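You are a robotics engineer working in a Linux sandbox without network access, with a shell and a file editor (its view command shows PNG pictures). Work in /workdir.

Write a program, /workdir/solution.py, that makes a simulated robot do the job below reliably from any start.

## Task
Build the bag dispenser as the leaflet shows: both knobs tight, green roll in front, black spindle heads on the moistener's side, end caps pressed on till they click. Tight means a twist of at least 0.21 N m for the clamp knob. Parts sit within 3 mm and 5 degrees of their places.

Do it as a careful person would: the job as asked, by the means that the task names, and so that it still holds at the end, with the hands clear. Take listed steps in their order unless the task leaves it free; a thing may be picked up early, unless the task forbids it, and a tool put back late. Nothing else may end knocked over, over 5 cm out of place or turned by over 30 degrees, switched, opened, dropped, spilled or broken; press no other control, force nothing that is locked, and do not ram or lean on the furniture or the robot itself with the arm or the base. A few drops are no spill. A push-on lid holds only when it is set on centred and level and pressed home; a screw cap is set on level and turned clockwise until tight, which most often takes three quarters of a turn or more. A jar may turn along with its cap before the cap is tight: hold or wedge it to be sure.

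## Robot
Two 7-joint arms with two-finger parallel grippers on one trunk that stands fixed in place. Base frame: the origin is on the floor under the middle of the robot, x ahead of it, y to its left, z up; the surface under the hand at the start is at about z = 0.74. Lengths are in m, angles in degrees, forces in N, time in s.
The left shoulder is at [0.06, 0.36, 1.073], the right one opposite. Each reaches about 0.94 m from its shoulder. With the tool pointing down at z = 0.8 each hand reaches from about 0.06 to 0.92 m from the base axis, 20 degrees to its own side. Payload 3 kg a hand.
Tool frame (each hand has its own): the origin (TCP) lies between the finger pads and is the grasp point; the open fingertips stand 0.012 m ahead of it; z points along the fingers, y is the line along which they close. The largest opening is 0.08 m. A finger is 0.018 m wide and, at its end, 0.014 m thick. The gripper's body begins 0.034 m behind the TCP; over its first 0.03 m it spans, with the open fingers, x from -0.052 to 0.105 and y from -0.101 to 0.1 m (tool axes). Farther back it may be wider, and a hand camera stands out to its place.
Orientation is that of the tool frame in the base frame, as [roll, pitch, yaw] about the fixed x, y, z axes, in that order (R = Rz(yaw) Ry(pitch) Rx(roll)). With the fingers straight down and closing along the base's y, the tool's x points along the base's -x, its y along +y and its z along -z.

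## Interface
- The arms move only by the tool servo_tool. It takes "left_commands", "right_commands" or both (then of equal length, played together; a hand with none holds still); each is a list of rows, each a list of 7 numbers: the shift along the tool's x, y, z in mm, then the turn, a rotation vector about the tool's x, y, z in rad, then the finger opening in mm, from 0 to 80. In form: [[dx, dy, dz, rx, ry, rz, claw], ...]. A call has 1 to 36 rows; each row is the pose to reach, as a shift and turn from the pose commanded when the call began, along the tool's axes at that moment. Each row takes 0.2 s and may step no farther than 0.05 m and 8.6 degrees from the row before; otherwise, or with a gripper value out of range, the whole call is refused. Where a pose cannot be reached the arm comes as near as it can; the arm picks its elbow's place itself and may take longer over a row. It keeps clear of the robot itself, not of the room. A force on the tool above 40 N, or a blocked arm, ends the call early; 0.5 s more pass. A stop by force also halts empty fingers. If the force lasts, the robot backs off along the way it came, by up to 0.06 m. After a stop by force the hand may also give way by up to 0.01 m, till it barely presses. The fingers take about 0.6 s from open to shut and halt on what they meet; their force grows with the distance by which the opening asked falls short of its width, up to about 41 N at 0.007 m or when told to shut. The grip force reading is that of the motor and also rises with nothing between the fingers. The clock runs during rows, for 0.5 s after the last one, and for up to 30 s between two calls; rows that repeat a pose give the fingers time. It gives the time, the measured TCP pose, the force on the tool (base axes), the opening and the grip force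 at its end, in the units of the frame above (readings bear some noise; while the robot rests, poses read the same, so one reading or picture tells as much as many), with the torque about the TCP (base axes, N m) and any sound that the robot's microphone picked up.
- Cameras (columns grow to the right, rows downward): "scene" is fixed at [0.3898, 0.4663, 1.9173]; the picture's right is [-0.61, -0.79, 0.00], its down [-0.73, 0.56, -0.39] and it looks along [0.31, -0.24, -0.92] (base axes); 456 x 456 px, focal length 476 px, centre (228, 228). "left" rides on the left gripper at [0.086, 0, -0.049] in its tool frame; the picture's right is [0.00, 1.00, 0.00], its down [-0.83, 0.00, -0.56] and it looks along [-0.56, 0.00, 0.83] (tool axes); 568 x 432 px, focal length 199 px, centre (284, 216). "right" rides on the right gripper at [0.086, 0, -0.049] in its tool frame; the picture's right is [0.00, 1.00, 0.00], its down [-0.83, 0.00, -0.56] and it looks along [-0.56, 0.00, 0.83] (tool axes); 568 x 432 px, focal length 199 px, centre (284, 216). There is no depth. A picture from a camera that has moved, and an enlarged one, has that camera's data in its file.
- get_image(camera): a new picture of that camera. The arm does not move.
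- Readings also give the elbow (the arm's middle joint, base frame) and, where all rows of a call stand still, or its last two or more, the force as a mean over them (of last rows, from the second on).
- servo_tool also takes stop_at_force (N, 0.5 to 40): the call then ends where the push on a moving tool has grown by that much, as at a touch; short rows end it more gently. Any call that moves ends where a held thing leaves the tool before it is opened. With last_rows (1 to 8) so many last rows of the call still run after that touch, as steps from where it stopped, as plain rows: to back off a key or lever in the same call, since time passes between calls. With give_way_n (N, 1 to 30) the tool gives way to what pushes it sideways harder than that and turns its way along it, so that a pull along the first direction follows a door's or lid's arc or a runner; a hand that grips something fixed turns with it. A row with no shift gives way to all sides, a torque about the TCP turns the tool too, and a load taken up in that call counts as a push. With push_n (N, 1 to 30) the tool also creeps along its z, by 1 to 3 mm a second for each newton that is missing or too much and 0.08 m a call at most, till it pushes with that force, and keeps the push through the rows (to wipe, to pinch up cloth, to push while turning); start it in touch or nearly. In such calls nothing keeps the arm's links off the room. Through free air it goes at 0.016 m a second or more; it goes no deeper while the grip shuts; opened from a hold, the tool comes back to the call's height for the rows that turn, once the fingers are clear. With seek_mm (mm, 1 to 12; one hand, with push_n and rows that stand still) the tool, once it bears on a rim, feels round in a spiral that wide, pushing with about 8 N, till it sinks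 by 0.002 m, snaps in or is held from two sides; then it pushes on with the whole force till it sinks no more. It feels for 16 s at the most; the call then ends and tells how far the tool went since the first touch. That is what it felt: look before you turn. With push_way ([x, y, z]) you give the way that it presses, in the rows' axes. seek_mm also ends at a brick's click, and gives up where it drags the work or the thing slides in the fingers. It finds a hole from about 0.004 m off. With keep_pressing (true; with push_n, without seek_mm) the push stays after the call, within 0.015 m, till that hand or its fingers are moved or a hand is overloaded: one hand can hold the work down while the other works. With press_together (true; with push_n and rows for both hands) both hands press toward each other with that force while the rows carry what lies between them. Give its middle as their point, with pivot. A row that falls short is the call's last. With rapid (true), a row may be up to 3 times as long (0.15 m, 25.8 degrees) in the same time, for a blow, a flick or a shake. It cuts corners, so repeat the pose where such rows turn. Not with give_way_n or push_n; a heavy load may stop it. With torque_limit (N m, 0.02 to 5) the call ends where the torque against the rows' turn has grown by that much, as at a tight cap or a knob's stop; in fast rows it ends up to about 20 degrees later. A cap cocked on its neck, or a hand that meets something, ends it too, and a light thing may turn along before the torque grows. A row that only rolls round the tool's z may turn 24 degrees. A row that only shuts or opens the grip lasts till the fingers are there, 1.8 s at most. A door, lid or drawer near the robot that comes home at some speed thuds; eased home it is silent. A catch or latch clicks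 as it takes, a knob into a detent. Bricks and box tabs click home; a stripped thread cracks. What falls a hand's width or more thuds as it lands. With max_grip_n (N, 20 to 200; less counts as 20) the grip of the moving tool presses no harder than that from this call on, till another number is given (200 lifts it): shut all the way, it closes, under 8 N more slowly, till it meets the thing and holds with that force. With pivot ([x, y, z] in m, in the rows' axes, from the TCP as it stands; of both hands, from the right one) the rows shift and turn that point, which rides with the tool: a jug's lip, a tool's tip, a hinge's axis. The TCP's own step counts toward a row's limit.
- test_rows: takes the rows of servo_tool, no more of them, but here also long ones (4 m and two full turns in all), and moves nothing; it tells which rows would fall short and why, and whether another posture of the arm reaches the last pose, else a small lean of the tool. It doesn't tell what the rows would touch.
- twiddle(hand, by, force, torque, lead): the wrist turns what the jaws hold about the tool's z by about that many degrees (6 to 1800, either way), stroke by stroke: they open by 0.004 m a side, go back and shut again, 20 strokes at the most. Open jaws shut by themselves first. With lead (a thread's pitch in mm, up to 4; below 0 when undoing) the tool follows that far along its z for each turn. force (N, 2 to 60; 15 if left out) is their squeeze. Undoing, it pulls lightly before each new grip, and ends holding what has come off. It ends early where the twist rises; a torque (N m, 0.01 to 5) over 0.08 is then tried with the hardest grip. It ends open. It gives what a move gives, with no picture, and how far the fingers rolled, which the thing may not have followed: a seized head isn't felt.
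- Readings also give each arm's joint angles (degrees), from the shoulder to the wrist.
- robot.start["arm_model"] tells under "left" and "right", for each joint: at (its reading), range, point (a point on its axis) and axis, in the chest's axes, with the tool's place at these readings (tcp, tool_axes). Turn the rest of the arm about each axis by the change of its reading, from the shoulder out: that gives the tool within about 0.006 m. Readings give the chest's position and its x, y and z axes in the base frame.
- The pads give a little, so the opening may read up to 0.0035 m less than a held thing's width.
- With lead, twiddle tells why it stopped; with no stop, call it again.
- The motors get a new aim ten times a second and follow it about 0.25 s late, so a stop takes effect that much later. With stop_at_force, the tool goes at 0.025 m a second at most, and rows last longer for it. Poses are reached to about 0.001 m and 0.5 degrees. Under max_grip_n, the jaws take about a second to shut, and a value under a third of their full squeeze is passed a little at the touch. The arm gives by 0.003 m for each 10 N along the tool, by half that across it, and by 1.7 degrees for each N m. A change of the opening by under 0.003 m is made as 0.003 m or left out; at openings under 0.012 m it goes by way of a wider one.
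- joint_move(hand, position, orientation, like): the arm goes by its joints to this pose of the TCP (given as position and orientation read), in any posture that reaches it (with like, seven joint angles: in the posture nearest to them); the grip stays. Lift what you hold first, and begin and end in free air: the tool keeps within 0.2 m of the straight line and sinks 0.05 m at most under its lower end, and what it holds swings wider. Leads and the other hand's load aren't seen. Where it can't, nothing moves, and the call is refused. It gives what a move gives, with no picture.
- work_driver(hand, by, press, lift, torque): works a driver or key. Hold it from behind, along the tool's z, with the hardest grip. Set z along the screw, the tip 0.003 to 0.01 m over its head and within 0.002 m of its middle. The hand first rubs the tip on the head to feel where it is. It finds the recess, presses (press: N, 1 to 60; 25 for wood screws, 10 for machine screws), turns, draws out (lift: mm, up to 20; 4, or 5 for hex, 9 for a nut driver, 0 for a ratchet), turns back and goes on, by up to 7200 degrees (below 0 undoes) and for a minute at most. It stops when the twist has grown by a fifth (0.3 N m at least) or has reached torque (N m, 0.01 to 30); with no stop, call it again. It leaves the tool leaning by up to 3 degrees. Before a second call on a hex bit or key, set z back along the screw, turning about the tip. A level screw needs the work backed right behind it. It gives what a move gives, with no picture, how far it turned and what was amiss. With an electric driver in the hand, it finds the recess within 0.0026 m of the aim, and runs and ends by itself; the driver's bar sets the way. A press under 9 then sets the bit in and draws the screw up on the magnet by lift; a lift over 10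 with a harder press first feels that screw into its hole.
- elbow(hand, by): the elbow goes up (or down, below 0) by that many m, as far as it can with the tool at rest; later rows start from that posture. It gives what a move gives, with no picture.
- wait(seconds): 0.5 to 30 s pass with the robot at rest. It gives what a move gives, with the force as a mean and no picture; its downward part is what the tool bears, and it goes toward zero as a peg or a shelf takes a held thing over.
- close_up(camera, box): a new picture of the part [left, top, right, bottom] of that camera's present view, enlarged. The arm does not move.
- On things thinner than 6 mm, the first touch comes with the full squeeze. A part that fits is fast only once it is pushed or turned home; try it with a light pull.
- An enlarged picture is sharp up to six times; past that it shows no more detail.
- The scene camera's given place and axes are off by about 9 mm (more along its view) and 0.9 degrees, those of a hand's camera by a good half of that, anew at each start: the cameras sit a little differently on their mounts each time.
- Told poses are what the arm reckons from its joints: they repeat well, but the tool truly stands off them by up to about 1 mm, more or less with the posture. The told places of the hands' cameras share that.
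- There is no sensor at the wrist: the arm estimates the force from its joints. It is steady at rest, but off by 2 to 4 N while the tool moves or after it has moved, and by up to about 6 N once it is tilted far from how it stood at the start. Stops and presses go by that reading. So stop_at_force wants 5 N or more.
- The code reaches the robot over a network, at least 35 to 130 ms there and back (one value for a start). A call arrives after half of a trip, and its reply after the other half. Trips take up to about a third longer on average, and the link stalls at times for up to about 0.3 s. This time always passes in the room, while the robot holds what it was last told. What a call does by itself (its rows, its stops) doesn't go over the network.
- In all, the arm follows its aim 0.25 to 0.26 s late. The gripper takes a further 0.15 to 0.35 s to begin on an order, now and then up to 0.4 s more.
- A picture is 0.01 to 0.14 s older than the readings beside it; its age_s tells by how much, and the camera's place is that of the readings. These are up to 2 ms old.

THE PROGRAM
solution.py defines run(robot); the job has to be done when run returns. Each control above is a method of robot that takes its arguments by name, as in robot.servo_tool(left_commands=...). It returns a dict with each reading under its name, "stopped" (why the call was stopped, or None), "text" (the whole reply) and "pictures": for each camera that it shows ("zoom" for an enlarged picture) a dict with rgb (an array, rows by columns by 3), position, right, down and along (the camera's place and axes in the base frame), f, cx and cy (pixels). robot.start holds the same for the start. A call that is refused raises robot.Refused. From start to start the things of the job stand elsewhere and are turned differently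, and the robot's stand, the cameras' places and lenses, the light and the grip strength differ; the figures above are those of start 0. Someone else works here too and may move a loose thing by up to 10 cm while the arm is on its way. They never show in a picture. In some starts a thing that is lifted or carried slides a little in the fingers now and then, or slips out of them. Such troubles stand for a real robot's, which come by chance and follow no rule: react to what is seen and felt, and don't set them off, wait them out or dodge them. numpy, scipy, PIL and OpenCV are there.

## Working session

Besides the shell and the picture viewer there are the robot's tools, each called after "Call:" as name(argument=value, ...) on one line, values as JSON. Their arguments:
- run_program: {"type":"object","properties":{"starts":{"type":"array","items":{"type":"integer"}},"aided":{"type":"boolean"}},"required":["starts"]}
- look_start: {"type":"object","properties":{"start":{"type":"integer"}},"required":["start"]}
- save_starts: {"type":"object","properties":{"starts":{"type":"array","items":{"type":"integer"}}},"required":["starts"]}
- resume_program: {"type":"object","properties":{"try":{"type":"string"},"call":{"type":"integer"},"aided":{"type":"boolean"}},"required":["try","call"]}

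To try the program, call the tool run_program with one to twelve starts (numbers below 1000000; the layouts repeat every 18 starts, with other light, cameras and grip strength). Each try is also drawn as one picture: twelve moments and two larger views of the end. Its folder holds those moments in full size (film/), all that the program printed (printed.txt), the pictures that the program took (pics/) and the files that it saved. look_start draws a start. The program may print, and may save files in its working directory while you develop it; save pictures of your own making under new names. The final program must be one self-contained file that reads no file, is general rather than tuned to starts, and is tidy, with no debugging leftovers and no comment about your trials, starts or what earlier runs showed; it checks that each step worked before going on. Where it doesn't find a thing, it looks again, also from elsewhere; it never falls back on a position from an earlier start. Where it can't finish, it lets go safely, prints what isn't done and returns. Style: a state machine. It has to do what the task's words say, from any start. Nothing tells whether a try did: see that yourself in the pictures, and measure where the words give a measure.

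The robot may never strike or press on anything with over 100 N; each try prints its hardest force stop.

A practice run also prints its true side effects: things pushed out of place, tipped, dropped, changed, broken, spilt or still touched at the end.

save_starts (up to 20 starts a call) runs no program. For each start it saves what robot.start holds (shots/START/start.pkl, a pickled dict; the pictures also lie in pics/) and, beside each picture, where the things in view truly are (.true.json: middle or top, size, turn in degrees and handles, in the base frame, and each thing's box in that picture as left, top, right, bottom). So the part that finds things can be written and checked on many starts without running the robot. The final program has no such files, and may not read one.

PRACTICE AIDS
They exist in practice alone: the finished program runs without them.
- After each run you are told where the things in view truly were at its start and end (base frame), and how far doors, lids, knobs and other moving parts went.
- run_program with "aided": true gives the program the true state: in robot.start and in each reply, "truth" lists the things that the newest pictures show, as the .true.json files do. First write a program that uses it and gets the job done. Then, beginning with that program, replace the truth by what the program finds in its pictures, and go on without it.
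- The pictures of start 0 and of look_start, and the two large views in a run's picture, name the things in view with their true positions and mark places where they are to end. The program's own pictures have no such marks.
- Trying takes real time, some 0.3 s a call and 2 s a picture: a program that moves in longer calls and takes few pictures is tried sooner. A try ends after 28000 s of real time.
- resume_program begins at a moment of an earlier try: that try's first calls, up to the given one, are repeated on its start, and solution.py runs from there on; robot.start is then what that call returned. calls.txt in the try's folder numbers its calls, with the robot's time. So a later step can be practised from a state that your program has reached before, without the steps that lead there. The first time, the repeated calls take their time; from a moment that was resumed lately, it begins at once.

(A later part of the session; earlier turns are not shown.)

```bash
cd /workdir && cat src/h_build.py
```

```text
# ---------------------------------------------------------------- putting the parts together

PITCH, SWING, TIGHT, ASTRIDE = 1.25, 15.0, 0.21, 16.2
GIVE, FINGER_PLAY = 0.3 * MM, 5.0


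class Assembler(Hauler):
    block_home = None

    def sight(self, arm, spot, radius=0.05, part=None):
        """Measures a part or the load against the base, in a whole picture and a close one of a spot on the base."""
        self.base.move_to(flat(*self.base.pose[:2, 3], heading(self.base.pose[:3, 0])))
        views = [arm.look(), arm.look(apply(self.base.pose, np.array(spot) * MM), radius)]
        parts = [self.base] + [other for other in (part or arm.load,) if other]
        before = [part.pose for part in parts]
        fit(parts, views, self.things, ROUGH[2:] + FINE[2:], ASTRAY if part else AS_SEEN)
        log('   sight', *[f'{p.kind.name} {p.support:.2f} {D(inv(b) @ p.pose)}' for p, b in zip(parts, before)])  # DEV
        for part in parts:
            if part.support < LIKELY:
                raise Lost(part)

    def line_up(self, arm, place, like, offset, spot, radius=0.05):
        """Brings the load to an offset from its place on the base; gives the tool pose at the place itself."""
        for _ in range(3):
            self.sight(arm, spot, radius)
            tool = self.tool_for(arm, self.base.pose @ place, like)
            goal = shifted(tool, self.base.pose[:3, :3] @ offset)
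            distance = gap(arm.pose, goal)[0]
            arm.move(goal, step=0.008)
            arm.settle(goal)
            if distance < 1.5 * MM:
                break
        return tool

    def sink(self, arm, tool, force):
        """Lowers the load by touch; gives by how much it stays above its place."""
        arm.feel((tool[2, 3] - arm.pose[2, 3] - 3 * MM) * Z, force)
        log('   short', (inv(self.base.pose)[:3, :3] @ (arm.pose[:3, 3] - tool[:3, 3])) / MM)  # DEV
        return arm.pose[2, 3] - tool[2, 3]

    def drop_in(self, arm, tool):
        """Lowers a part onto its pins or into its ring, and feels round for them if it stays up; tells whether it is in."""
        if self.sink(arm, tool, 8) > 1.4 * MM:
            arm.play([arm.pose] * 4, push_n=10, seek_mm=3, push_way=(-arm.pose[2, :3]).tolist())
        return arm.pose[2, 3] - tool[2, 3] < 2.6 * MM

    def work_in(self, arm, tool):
        """Sways one end of a plate after the other into its notch and lowers it; tells whether it is in."""
        origin = frame((tool @ inv(arm.pose) @ arm.load.pose)[:3, 3], self.base.pose[:3, :3])

        def at(one_end, other_end):
            (aside, height), (yaw, pitch) = np.add(one_end, other_end) / 2, np.degrees(np.subtract(one_end, other_end) / (2 * WALL))
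            return origin @ frame(np.array([0, aside, height]) * MM, rot(Z, yaw) @ rot(Y, -pitch)) @ inv(origin) @ tool

        rim = WALL_TOP - NOTCH_FLOOR
        swaying = [(3 * math.sin(k * math.pi / 4), rim + height) for k, height in enumerate(np.linspace(2, -3, 33))]
        waiting, caught = (0, rim + 4), (0, rim - 4)
        lowering = [at((0, rim + height), (0, rim + height)) for height in (9, 7, 5, 4)]
        if arm.play(lowering + [at(end, waiting) for end in swaying] + [at(caught, end) for end in swaying], stop_at_force=14)["stopped"]:
            return False
        arm.move(at(caught, caught))
        return self.sink(arm, tool, 16) < (LAP - 3) * MM

    def seat(self, arm, place, like, entry, spot):
        """Lowers the load into its place on the base, where it begins to engage at a height of entry.

        A part does not slide upward in the fingers, so the tool's place is taken to be hardly lower than planned.
        """
        lower = self.work_in if arm.load.kind in SLOTS else self.drop_in
        self.visit(arm, shifted(self.tool_for(arm, self.base.pose @ place, like), (entry + 0.018) * Z))
        for _ in range(3):
            tool = self.line_up(arm, place, like, (entry + 3 * MM) * Z, spot)
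            tool = shifted(tool, max(0.0, like[2, 3] - 1 * MM - tool[2, 3]) * Z)
            if lower(arm, tool):
                return
            arm.move(shifted(tool, (entry + 0.006) * Z), step=0.005)
        raise Trouble(f"the {arm.load.kind.name} does not go into its place")

    def leave(self, arm, place, spot):
        """Lets go of a seated part and looks whether it has stayed in its place."""
        part = arm.load
        self.release(arm)
        part.pose = self.base.pose @ place
        self.sight(arm, spot, part=part)
        log('   left', part.kind.name, self.offset(part, place) / MM)  # DEV
        if np.linalg.norm(self.offset(part, place)) > 4 * MM:
            raise Trouble(f"the {part.kind.name} has not stayed in its place")
        self.mount(part, place)
        return part

    def fetch(self, kind, place, **wishes):
        """Takes up a loose part of a kind so that it can go to a place on the base. One that has fallen comes first."""
        target = self.base.pose @ place
        parts = sorted(self.loose(kind), key=lambda part: gap(part.pose, target)[0])
        fallen = [part for part in parts if not upright(part) or clearance(part.shape, part.pose, self.base.shape, self.base.pose) < 3 * MM]
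        parts = fallen[:1] or parts
        planners = [functools.partial(self.choose, part, target, **wishes) for part in parts]
        for _ in range(5):
            for part, planner in zip(parts, planners):
                plan = upright(part) and self.take(part, planner)
                if plan:
                    return part, plan
            plan = self.bring(parts[0], target, planners[0])
            if plan:
                return parts[0], plan
        raise Trouble(f"no hand can bring a {kind.name} to its place")

    def outward(self, side, lean=-90.0, aside=-1.0):
        """A test of whether a tool has its camera toward one end of the base, and leans and stands that way."""
        away, middle = side * self.base.pose[:3, 0], self.base.pose[:3, 3]
        return lambda tool: (unit(tool[:2, 0]) @ away[:2] > 0.9 and abs(tool[2, 1]) < 0.1
                             and -tool[:3, 2] @ away >= math.sin(math.radians(lean)) and (tool[:3, 3] - middle) @ away > aside)

    def hand_for(self, side):
        return self.right if side > 0 else self.left

    def fit_cheek(self, side):
        place, spot = cheek_place(side), (side * 100, 0, 20)
        _, plan = self.fetch(CHEEK, place)
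        self.seat(plan.arm, place, plan.place, 0.02, spot)
        self.leave(plan.arm, place, spot)

    def start_knob(self, side):
        arm, place = self.hand_for(side), knob_place(side) @ drawn(0, 0, THREAD)
        _, plan = self.fetch(KNOB, place, arms=[arm], needs=self.outward(side))
        self.seat(arm, place, plan.place, 0.008, (side * STUD, 0, 25))
        return self.leave(arm, place, (side * STUD, 0, 25))

    def turn_cheek(self, side):
        """Turns a cheek clockwise against its pins, between wide open fingers.

        The plates fit only on cheeks that are parallel, and this is the way that tightening a knob drags them.
        """
        def astride(turn, rise=0.0):
            return self.base.pose @ posture(np.array([side * WALL, 0, BASE_TOP + WALL_TOP + rise]) * MM, 90 + 90 * side + ASTRIDE + turn)

        arm = self.hand_for(side)
        self.visit(arm, astride(6, 25), 80)
        self.sight(arm, (side * PIN, 0, 20))
        arm.move(astride(6), astride(2), step=0.008)
        arm.play([astride(turn) for turn in np.linspace(1.5, -3, 16)], torque_limit=0.3)
        log('   turned', D(inv(astride(0)) @ arm.pose))  # DEV
        arm.move(astride(6), astride(6, 25), step=0.008)
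        self.fitted(CHEEK, cheek_place(side)).pose = self.base.pose @ cheek_place(side, SKEW)

    def over_knob(self, side):
        return self.stud_tool(self.base.pose, side, 90 + 90 * side, 50)

    def wind(self, arm, home):
        """Five short strokes, since the cheek leaves the hand no room for long ones; gives the last one's twist."""
        stroke = [(-SWING, 37), (-SWING, 0), (0, 0), (SWING, 0), (SWING, 0), (SWING, 37), (0, 37)]
        arm.move(home)
        rows = [[0, 0, 0, 0, 0, math.radians(turn), claw] for turn, claw in (5 * stroke)[:-2]]
        stopped = arm.call("servo_tool", **{arm.name + "_commands": rows})["stopped"]
        gripped, width = arm.torque[2], arm.opening
        arm.set_claw(37)
        if stopped or width < 0.024:
            raise Trouble("a knob cannot be turned")
        return gripped - arm.torque[2]

    def inspect(self, arm, part, place, spot, radius=0.04):
        """Measures by how much a mounted part is off its place, along the axes of the base."""
        self.base.riders.remove(part)
        try:
            self.sight(arm, spot, radius, part)
        finally:
            self.base.riders.append(part)
        return self.offset(part, place)

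    def tighten(self, knob, side):
        """Winds a knob down until it is on its seat and holds against the twist, or sinks no more."""
        arm, place, spot = self.hand_for(side), knob_place(side), (side * STUD, 0, 30)
        self.visit(arm, shifted(self.over_knob(side), 0.03 * Z), 42)
        heights, twists = [self.inspect(arm, knob, place, spot)[2] / MM], []
        while len(twists) < 26:
            for _ in range(int(np.clip(heights[-1] / PITCH * 2.4, 1, 3))):
                twists.append(self.wind(arm, self.over_knob(side)))
            heights.append(self.inspect(arm, knob, place, spot)[2] / MM)
            log('   wound', np.array(heights), np.array(twists))  # DEV
            holds = len(twists) > 2 and np.median(twists[-3:]) > TIGHT
            stalled = len(heights) > 4 and heights[-5] - heights[-1] < 0.6
            if heights[-1] < 0.8 and (holds or stalled):
                knob.pose = self.base.pose @ place
                return arm.move(self.over_knob(side), shifted(self.over_knob(side), 0.06 * Z), step=0.015)
        raise Trouble("a knob does not come tight")

    def hold_roll(self, kind, y):
        arm, place = self.left, drawn(0, y, AXIS + 1)
        _, plan = self.fetch(kind, place, arms=[arm], needs=self.outward(-1, 10, 0.015))
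        self.visit(arm, shifted(self.tool_for(arm, self.base.pose @ place, plan.place), 0.075 * Z))
        tool = self.line_up(arm, place, plan.place, 0.066 * Z, (-WALL, y, 80))
        arm.move(tool, step=0.01)
        arm.settle(tool, 0.5 * MM)

    def thread(self, place, like):
        """Pushes the spindle in the right hand through both cheeks.

        Its tip is measured beside the hole, where the plain cheek lies behind it.
        """
        arm, along, y = self.right, self.base.pose[:3, 0], place[1, 3] / MM
        beside = np.array([0.153, math.copysign(0.016, y), 0])
        self.visit(arm, shifted(self.tool_for(arm, self.base.pose @ place, like), self.base.pose[:3, :3] @ (beside + 0.01 * X)))
        for _ in range(3):
            tool = self.line_up(arm, place, like, beside, (WALL, 1.2 * y, AXIS), 0.035)
            ready = shifted(tool, 0.152 * along)
            arm.move(ready, step=0.008)
            arm.settle(ready)
            for force in (7, 9, 11):
                if not arm.feel(tool[:3, 3] + 0.005 * along - arm.pose[:3, 3], force, 4.5 * MM)["stopped"]:
                    if self.measure(arm, arm.load) and self.offset(arm.load, place)[0] < 0.012:
                        return arm.feel(-(self.offset(arm.load, place)[0] + 2 * MM) * along, 7)
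                    arm.call("elbow", hand=arm.other.name, by=-0.05)  # the other arm may be in the way
                    break
            arm.move(shifted(ready, 0.005 * along), step=0.008)
        raise Trouble("a spindle does not go through")

    def hang_roll(self, kind, y):
        """The left hand holds a roll between the cheeks while the right hand pushes a spindle through it."""
        self.hold_roll(kind, y)
        roll = self.left.load
        spindle, plan = self.fetch(SPINDLE, spindle_place(y), arms=[self.right], needs=self.outward(1, 10))
        self.thread(spindle_place(y), plan.place)
        self.mount(spindle, spindle_place(y))
        self.mount(roll, roll_place(y))
        self.release(self.right)
        self.release(self.left)

    def centre_roll(self, roll, y):
        """Slides a roll along its spindle to the middle between the cheeks; the camera looks straight down on its end."""
        arm = self.left
        over = lambda x, z: self.base.pose @ posture(np.array([x, y, z]) * MM, 0)
        for _ in range(4):
            self.visit(arm, over(35, AXIS + 70), 60)
            miss = self.inspect(arm, roll, roll_place(y), (-40, y, AXIS + 20), 0.045)[0] / MM
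            if abs(miss) < 1.2:
                return
            arm.move(over(miss, AXIS + 60), over(miss, AXIS + 6), step=0.01)
            arm.set_claw(0)
            arm.move(over(0, AXIS + 7), step=0.002)
            arm.set_claw(60)
            roll.pose = self.base.pose @ roll_place(y)
            arm.move(over(0, AXIS + 70), step=0.015)
        raise Trouble(f"the {roll.kind.name} does not stay in the middle")

    def back_up(self, side, y, end):
        """Brings a hand's shut fingers up against one end of a spindle."""
        arm = self.hand_for(side)
        behind = lambda rise: self.base.pose @ posture(np.array([side * (end + 15), y, AXIS + 2 + rise]) * MM, 90 + 90 * side)
        arm.set_claw(0)
        self.travel(arm, behind(30))
        self.sight(arm, (side * WALL, y, AXIS))
        arm.move(behind(0), step=0.01)
        arm.feel(-side * 0.009 * self.base.pose[:3, 0], 6)

    def set_cap(self, y):
        """Slips a cap over the tip of a spindle, while the right hand keeps the spindle from backing out."""
        arm, place, along = self.left, cap_place(y), self.base.pose[:3, 0]
        cap, plan = self.fetch(CAP, place, arms=[arm], needs=self.outward(-1))
        self.back_up(1, y, HEAD_END)
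        self.travel(arm, shifted(self.tool_for(arm, self.base.pose @ place, plan.place), -0.03 * along))
        for force in (8, 12, 16):
            self.line_up(arm, place, plan.place, -0.019 * X, (-75, y, AXIS), 0.035)
            arm.feel(0.02 * along, force)
            log('   cap', self.offset(cap, place) / MM)  # DEV
            if self.offset(cap, place)[0] > -4.5 * MM:
                return self.leave(arm, place @ drawn(-CAP_SNAP - 1, 0, 0), (-75, y, AXIS))
            arm.move(shifted(arm.pose, -0.018 * along), step=0.005)
        raise Trouble("a cap does not go over its spindle")

    def squeeze(self):
        """Both hands press toward each other, harder and harder, until a cap is heard to snap home."""
        for force in (8, 14, 19, 23, 26, 29, 32, 34, 36, 38, 40, 44, 50):
            shifts = [GIVE * (arm.force + arm.side * force * self.base.pose[:3, 0]) for arm in self.arms]
            reply = self.left.call("servo_tool", **{arm.name + "_commands": arm.rows([shifted(arm.pose, shift)] * 3, arm.pose)
                                                    for arm, shift in zip(self.arms, shifts)})
            log('   squeeze', force, self.left.force, self.right.force, (inv(self.base.pose) @ self.left.pose)[:3, 3] / MM, (inv(self.base.pose) @ self.right.pose)[:3, 3] / MM)  # DEV
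            snapped = any(sound in str(reply.get("heard")) for sound in ("snap", "click"))
            if snapped or reply["stopped"]:
                break
        for _ in range(2):
            shifts = [GIVE * arm.force - arm.side * 2 * MM * self.base.pose[:3, 0] for arm in self.arms]
            self.left.call("servo_tool", **{arm.name + "_commands": arm.rows([shifted(arm.pose, shift)] * 3, arm.pose)
                                            for arm, shift in zip(self.arms, shifts)})
        return snapped

    def press_cap(self, cap, y):
        """Presses a cap home between the shut fingers of both hands."""
        if gap(self.right.pose, self.base.pose @ spindle_place(y))[0] > 0.035:
            self.back_up(1, y, HEAD_END)
        self.back_up(-1, y, CAP_END + CAP_SNAP)
        snapped = self.squeeze()
        for arm in self.arms:
            arm.move(shifted(arm.pose, 0.04 * Z), step=0.015)
        miss = self.inspect(self.left, cap, cap_place(y), (-75, y, AXIS))[0] / MM
        log('   cap', snapped, miss)  # DEV
        if not snapped and miss < -CAP_SNAP:
            raise Trouble("a cap does not click home")

    def slide_block(self, y, z, by):
        """Sets open fingers side by side at a place on the plate block and moves them across its length.

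        They rise a little as they go, so that their friction cannot wedge the block against the table.
        """
        block = self.block

        def tool(lean, ahead=0.0, rise=0.0):
            return block.pose @ posture(np.array([0, y + ahead, z + rise]) * MM, 90, (lean, 0, 0))

        options = [(max(arm.strain(tool(lean)), arm.strain(tool(lean, by))) + lean / 400, arm, lean)
                   for arm in self.arms for lean in (14, 20, 26, 32, 38) if self.room(arm, tool(lean), 0.08) > 1 * MM]
        if not options:
            raise Trouble("no hand can get at the plate block")
        _, arm, lean = min(options, key=lambda option: option[0])
        self.visit(arm, tool(lean) @ drawn(0, 0, -HOVER / MM), 80)
        if not self.measure(arm, block, ROUGH):
            raise Lost(block)
        self.block_home = block.pose if self.block_home is None else self.block_home
        way = math.copysign(1, by)
        start, under_way, end = tool(lean), tool(lean, 15 * way, 3), tool(lean, by, 5)
        log('slide', by, lean, P(start))  # DEV
        arm.move(start, step=0.01)
        arm.play(arm.between(start, under_way, 0.005) + arm.between(under_way, end, 0.005), stop_at_force=25)
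        by = (inv(block.pose) @ arm.pose)[1, 3] / MM - y
        eased = tool(lean, by - 4 * way, 5)
        arm.move(eased, eased @ drawn(0, 0, -HOVER / MM), step=0.012)
        block.move_to(block.pose @ drawn(0, by - FINGER_PLAY * way, 0))
        if not self.measure(arm, block, WIDE):
            raise Lost(block)

    def draw_near(self, plate, place):
        """Hooks behind the tongue bar and draws the block nearer, if a plate in it is out of easy reach."""
        block, stands = self.block, self.block.pose
        for way in range(0, 160 if plate in block.riders else 0, 10):
            block.move_to(stands @ drawn(0, -way, 0))
            plan = self.choose(plate, self.base.pose @ place)
            block.move_to(stands)
            if plan and plan.arm.strain(plan.pick) < (0.6 if way else 0.85):
                if way:
                    self.slide_block(-9, 38, -way - FINGER_PLAY)
                return

    def push_back(self):
        """Pushes the block back to where it stood before it was drawn near."""
        for _ in range(3):
            way = 0 if self.block_home is None else (inv(self.block.pose) @ self.block_home)[1, 3] / MM
            if way < 15:
                return
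            self.slide_block(-68, 19, way + FINGER_PLAY)
        raise Trouble("the plate block does not go back to its place")

    def fit_plate(self, kind, side):
        _, plan = self.fetch(kind, plate_place(side))
        spot = math.copysign(WALL, plan.place[:3, 0] @ self.base.pose[:3, 0]), side * NOTCH, 90
        self.seat(plan.arm, plate_place(side), plan.place, 0.028, spot)
        self.leave(plan.arm, plate_place(side), spot)

    def fit_moistener(self):
        _, plan = self.fetch(MOISTENER, MOISTENER_PLACE)
        self.seat(plan.arm, MOISTENER_PLACE, plan.place, 0.007, (*RING, 14))
        self.leave(plan.arm, MOISTENER_PLACE, (*RING, 14))
```

```bash
cd /workdir && cat src/b_shape.py
```

```text
# ---------------------------------------------------------------- solids and shapes

class Box:
    def __init__(self, low, high, colour):
        self.low, self.high = np.minimum(low, high) * MM, np.maximum(low, high) * MM
        self.colour = colour

    def distance(self, points):
        beyond = np.maximum(self.low - points, points - self.high)
        return np.linalg.norm(beyond.clip(0), axis=1) + beyond.max(1).clip(None, 0)

    def cuts(self, points, rays, margin):
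        near, far = (self.low - margin - points) / rays, (self.high + margin - points) / rays
        return np.minimum(near, far).max(1).clip(0) < np.maximum(near, far).min(1).clip(None, 1)

    def cloud(self):
        """Points along the twelve edges."""
        steps = [np.linspace(a, b, int((b - a) / CLOUD_STEP) + 2) for a, b in zip(self.low, self.high)]
        grid = np.stack(np.meshgrid(*steps), axis=-1).reshape(-1, 3)
        return grid[(np.isclose(grid, self.low) | np.isclose(grid, self.high)).sum(1) > 1]

    def top(self, up):
        """Points round the face that looks most nearly up."""
        axis, points = np.abs(up).argmax(), self.cloud()
        return points[np.isclose(points[:, axis], (self.high if up[axis] > 0 else self.low)[axis])]


class Rod:
    def __init__(self, start, end, radius, colour, bore=0.0):
        self.start, along = np.array(start) * MM, (np.array(end) - start) * MM
        self.axis, self.length = unit(along), np.linalg.norm(along)
        self.radius, self.bore, self.colour = radius * MM, bore * MM, colour

    def _split(self, vectors):
        height = vectors @ self.axis
        return height, vectors - height[:, None] * self.axis

    def distance(self, points):
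        height, radial = self._split(points - self.start)
        away = np.linalg.norm(radial, axis=1)
        sideways = np.maximum(away - self.radius, self.bore - away) if self.bore else away - self.radius
        beyond = np.c_[sideways, np.maximum(-height, height - self.length)]
        return np.linalg.norm(beyond.clip(0), axis=1) + beyond.max(1).clip(None, 0)

    def cuts(self, points, rays, margin):
        (height, radial), (climb, way) = self._split(points - self.start), self._split(rays)
        speed = (way ** 2).sum(1) + 1e-15
        middle = -(radial * way).sum(1) / speed
        half = np.sqrt((middle ** 2 - ((radial ** 2).sum(1) - (self.radius + margin) ** 2) / speed).clip(0))
        near, far = (-margin - height) / (climb + 1e-12), (self.length + margin - height) / (climb + 1e-12)
        enter = np.maximum(middle - half, np.minimum(near, far)).clip(0)
        return enter < np.minimum(middle + half, np.maximum(near, far)).clip(None, 1)

    def cloud(self):
        heights = np.linspace(0, self.length, int(self.length / CLOUD_STEP / 2) + 2)
        spokes = self.radius * circle(self.axis, max(8, int(2 * np.pi * self.radius / CLOUD_STEP)))
        return (self.start + heights[:, None, None] * self.axis + spokes).reshape(-1, 3)

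    def flanks(self, eye, step):
        """The two lines along which the rod's side turns away from an eye."""
        toward = self._split((eye - self.start)[None])[1][0]
        ratio = min(self.radius / np.linalg.norm(toward), 1.0)
        middles = self.start + shares(self.length / MM, step) * self.length * self.axis
        for sign in (1, -1):
            normal = ratio * unit(toward) + sign * np.sqrt(1 - ratio ** 2) * np.cross(self.axis, unit(toward))
            yield np.stack(np.broadcast_arrays(middles + self.radius * normal, self.axis, normal), axis=1)


class Shape:
    """A thing as edges to look for in a picture and as coloured solids that take up room."""

    def __init__(self, step=2.0):
        self.step = step
        self.edges, self.sharp = np.zeros((0, 4, 3)), np.zeros(0, bool)
        self.solids, self.rounds = [], []

    def _add(self, points, tangents, face_a, face_b, sharp=True):
        rows = np.stack(np.broadcast_arrays(points * MM, tangents, face_a, face_b), axis=1)
        self.edges, self.sharp = np.concatenate([self.edges, rows]), np.r_[self.sharp, np.full(len(rows), sharp)]

    def line(self, a, b, face_a, face_b):
        self._add(a + shares(np.linalg.norm(b - a), self.step) * (b - a), unit(b - a), face_a, face_b)

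    def rim(self, centre, axis, radius, side=1, sharp=True):
        """A circular edge of a face that looks along axis; side is -1 for a hole. If not sharp, it shows only in outline."""
        radial = circle(axis, max(16, int(3 * np.pi * radius / self.step)))
        self._add(np.array(centre) + radius * radial, np.cross(axis, radial), axis, side * radial, sharp)

    def outline(self, corners, axis, low, high):
        """The edges of a counter-clockwise outline that is drawn out along a coordinate axis."""
        normal, first, second = np.roll(np.eye(3), -axis, axis=0)
        corners = np.array([u * first + v * second for u, v in corners])
        sides = unit(np.cross(np.roll(corners, -1, axis=0) - corners, normal))
        for k, corner in enumerate(corners):
            after = corners[(k + 1) % len(corners)]
            self.line(corner + low * normal, after + low * normal, -normal, sides[k])
            self.line(corner + high * normal, after + high * normal, normal, sides[k])
            self.line(corner + low * normal, corner + high * normal, sides[k - 1], sides[k])

    def fill(self, low, high, colour=None):
        self.solids.append(Box(low, high, colour))

    def box(self, low, high, colour=None):
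        self.outline([low[:2], (high[0], low[1]), high[:2], (low[0], high[1])], 2, low[2], high[2])
        self.fill(low, high, colour)

    def rod(self, start, end, radius, colour=None, rims=(0, 0), bore=0.0):
        """A cylinder; rims tells by how much each end's edge is rounded off, or None to leave it out."""
        rod = Rod(start, end, radius, colour, bore)
        for centre, axis, rounding in ((start, -rod.axis, rims[0]), (end, rod.axis, rims[1])):
            if rounding is not None:
                self.rim(centre - rounding * axis, axis, radius - rounding, sharp=rounding < 0.5)
        self.solids.append(rod)
        self.rounds.append(rod)

    def cloud(self):
        return np.vstack([solid.cloud() for solid in self.solids])

    def bounds(self):
        return Box(self.cloud.min(0) / MM, self.cloud.max(0) / MM, None)

    def middle(self):
        return (self.bounds.low + self.bounds.high) / 2

    def radius(self):
        return np.linalg.norm(self.bounds.high - self.bounds.low) / 2

    def colours(self):
        return sorted({solid.colour for solid in self.solids if solid.colour})

    def distance(self, points, colour=None):
        return np.min([solid.distance(points) for solid in self.solids if colour in (None, solid.colour)], axis=0)

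    def seen_from(self, eye):
        """Points, tangents and outward normals (zero on creases) of the edges that face an eye."""
        points, tangents, face_a, face_b = self.edges.transpose(1, 0, 2)
        front_a, front_b = ((face * (eye - points)).sum(1) > 0 for face in (face_a, face_b))
        outward = (face_a + face_b) * (front_a != front_b)[:, None]
        found = [np.stack([points, tangents, outward], axis=1)[(front_a != front_b) | (front_a & self.sharp)]]
        found += [flank for rod in self.rounds for flank in rod.flanks(eye, self.step)]
        return np.concatenate(found).transpose(1, 0, 2)

    def hides(self, points, eye, margin):
        """Which points are hidden from an eye by the solids, grown by a margin."""
        rays = eye - points
        rays[np.abs(rays) < 1e-9] = 1e-9
        hidden = self.bounds.cuts(points, rays, abs(margin))
        if hidden.any():
            hidden[hidden] = np.any([solid.cuts(points[hidden], rays[hidden], margin) for solid in self.solids], axis=0)
        return hidden


def clearance(shape, pose, other, other_pose):
    """The distance between two shapes, up to FAR; below zero where they overlap."""
    least = FAR
    for a, b, change in ((shape, other, inv(other_pose) @ pose), (other, shape, inv(pose) @ other_pose)):
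        points = apply(change, a.cloud)
        points = points[((points > b.bounds.low - FAR) & (points < b.bounds.high + FAR)).all(1)]
        if len(points):
            least = min(least, b.distance(points).min())
    return least


# ---------------------------------------------------------------- drawings

BASE_TOP, FOOT_TOP, WALL_TOP = 8.0, 5.0, 85.0
STUD, PIN, WALL, RING = 115.0, 83.0, 62.5, (116.0, -61.5)
HOLE, NOTCH, NOTCH_FLOOR, LAP = (36.0, 48.0), 72.0, 65.0, 8.0
SLOT, SLOT_FLOOR = 28.0, 8.0
CRADLES = ((-75, 30, 26), (-75, -30, 26))


def draw_base():
    shape = Shape(3)
    shape.outline([(-141.2, -87.2), (141.2, -87.2), (141.2, 87.2), (-141.2, 87.2)], 2, 0, BASE_TOP - 0.2)
    shape.fill((-141, -87, 0), (141, 87, BASE_TOP - 0.2), "grey")
    shape.step = 1.5
    for side in (1, -1):
        shape.rod((side * STUD, 0, BASE_TOP), (side * STUD, 0, 28), 4, rims=(None, 0.4))
        for y in (24, -24):
            shape.rod((side * PIN, y, BASE_TOP), (side * PIN, y, 14), 3, rims=(None, None))
    shape.rod((*RING, BASE_TOP), (*RING, 14), 24.5, "black", bore=20.6)
    shape.rim((*RING, 14), Z, 20.6, -1)
    return shape


def draw_cheek():
    shape = Shape(2)
    inner, outer = NOTCH - 3.1, NOTCH + 3.1
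    half = [(83, 0), (83, WALL_TOP), (outer, WALL_TOP), (outer, NOTCH_FLOOR), (inner, NOTCH_FLOOR), (inner, WALL_TOP)]
    shape.outline(half + [(-y, z) for y, z in half[::-1]], 0, -2.5, 2.5)
    shape.fill((-2.5, -83, 0), (2.5, 83, NOTCH_FLOOR), "green")
    shape.fill((-2.5, -inner, 0), (2.5, inner, WALL_TOP), "green")
    shape.box((-13.5, -34, 0), (70.5, 34, FOOT_TOP), "green")
    for side in (1, -1):
        shape.fill((-2.5, side * outer, 0), (2.5, side * 83, WALL_TOP), "green")
        shape.rim((PIN - WALL, side * 24, FOOT_TOP), Z, 3.4, -1)
        for y in (HOLE[0], -HOLE[0]):
            shape.rim((side * 2.5, y, HOLE[1]), side * X, 6.7, -1)
    shape.rim((STUD - WALL, 0, FOOT_TOP), Z, 4.45, -1)
    return shape


def draw_knob():
    shape = Shape(1.5)
    shape.rod((0, 0, 17.8), (0, 0, 31), 14.7, "black", rims=(0, 0.4))
    shape.rod((0, 0, 0), (0, 0, 17.8), 8.9, "black", rims=(0, None))
    return shape


def draw_spindle():
    shape = Shape(2)
    shape.rod((-20, 0, 0), (0, 0, 0), 11.7, "black")
    shape.rod((0, 0, 0), (140, 0, 0), 6, "grey", rims=(0, None))
    shape.step = 0.9
    shape.rim((140, 0, 0), X, 6)
    shape.rim((145.8, 0, 0), X, 2.5)
    shape.step = 2.5
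    shape.fill((140, -2, -2), (145.5, 2, 2))
    return shape


def draw_roll(colour):
    shape = Shape(2.5)
    shape.rod((-56, 0, 0), (56, 0, 0), 25.8, colour, rims=(0.3, 0.3))
    for side in (1, -1):
        shape.rim((side * 56, 0, 0), side * X, 9.3, -1)
    return shape


def draw_cap():
    shape = Shape(1.2)
    shape.rod((-8, 0, 0), (10, 0, 0), 11.9, "orange", rims=(0, 0.3))
    shape.rod((-10, 0, 0), (-8, 0, 0), 9.9, "orange", rims=(0, None))
    shape.rim((10, 0, 0), X, 7.4, -1)
    return shape


def draw_plate(top, thickness):
    """A plate with two laps in its lower edge; top is the right half of its upper edge, from the end inward."""
    shape = Shape(2)
    inner, outer, height = WALL - 3.1, WALL + 3.1, top[0][1]
    half = [(inner, 0), (inner, LAP), (outer, LAP), (outer, 0), (78, 0)] + top
    shape.outline([(z, -x) for x, z in half] + [(z, x) for x, z in half[::-1]], 1, -thickness / 2, thickness / 2)
    shape.fill((-78, -thickness / 2, LAP), (78, thickness / 2, height), "plain")
    for low, high in ((-78, -outer), (-inner, inner), (outer, 78)):
        shape.fill((low, -thickness / 2, 0), (high, thickness / 2, height), "plain")
    return shape


def draw_tongue():
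    shape = draw_plate([(78, 32), (38.7, 32), (35, 46), (25, 46), (21.3, 32)], 4.6)
    for side in (1, -1):
        shape.fill((side * 25, -2.3, 0), (side * 35, 2.3, 46), "plain")
    return shape


def draw_moistener():
    shape = Shape(1.5)
    shape.rod((0, 0, 0), (0, 0, 27.2), 20.2, "blue", rims=(0.6, 0.6))
    shape.rod((0, 0, 27.2), (0, 0, 31), 15.6, "yellow", rims=(None, 0.4))
    shape.rim((0, 0, 27.2), Z, 15.6)
    return shape


def draw_rest(with_spindles):
    shape = Shape(3)
    shape.box((-55, -52, 0), (55, 52, 7), "wood")
    for x in (-55, 45):
        for low, high in ((-52, -37), (-23, 23), (37, 52)):
            shape.box((x, low, 7), (x + 10, high, 28), "wood")
    for x, y, z in CRADLES if with_spindles else ():
        shape.rod((x - 20, y, z), (x, y, z), 11.7, "black")
        shape.rod((x, y, z), (x + 140, y, z), 6, "grey")
    return shape


def draw_block(with_notice):
    shape = Shape(3)
    shape.outline([(-87.5, -50), (87.5, -50), (87.5, 50), (-87.5, 50)], 2, 0, 20)
    shape.fill((-87.5, -50, 0), (87.5, 50, SLOT_FLOOR), "wood")
    for low, high in ((-50, -SLOT - 3.5), (3.5 - SLOT, SLOT - 3.5), (SLOT + 3.5, 50)):
        shape.fill((-87.5, low, 0), (87.5, high, 20), "wood")
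    if with_notice:
        shape.box((-78, SLOT - 2.5, 20), (78, SLOT + 2.5, 83), "grey")
    return shape


def draw_leaflet():
    shape = Shape(8)
    shape.outline([(0, -210), (4, -210), (4, 210), (0, 210)], 2, 0, 310)
    shape.fill((0, -210, 30), (4, 210, 310))
    shape.fill((0, -210, 0), (4, 210, 30), "grey")
    return shape


@functools.cache
def draw_hand(opening, with_camera):
    """The gripper in the tool's frame, at a finger opening in whole millimetres."""
    shape = Shape()
    for side in (1, -1):
        for inner, outer, width, back, front in ((0, 15, 9, -8, 12), (4, 19, 10, -15, -8), (6, 27, 10.5, -40, -15)):
            shape.fill((-width, side * (opening / 2 + inner), back), (width, side * (opening / 2 + outer), front))
    shape.fill((-17, -101, -50), (17, 101, -34))
    shape.fill((-23, -101, -110), (23, 101, -50))
    if with_camera:
        shape.fill((-52, -15, -82), (-23, 15, -45))
        shape.fill((23, -10, -105), (80, 10, -72))
        shape.fill((74, -22, -85), (106, 22, -46))
        shape.rod((0, 0, -110), (0, 0, -230), 48)
    return shape
```

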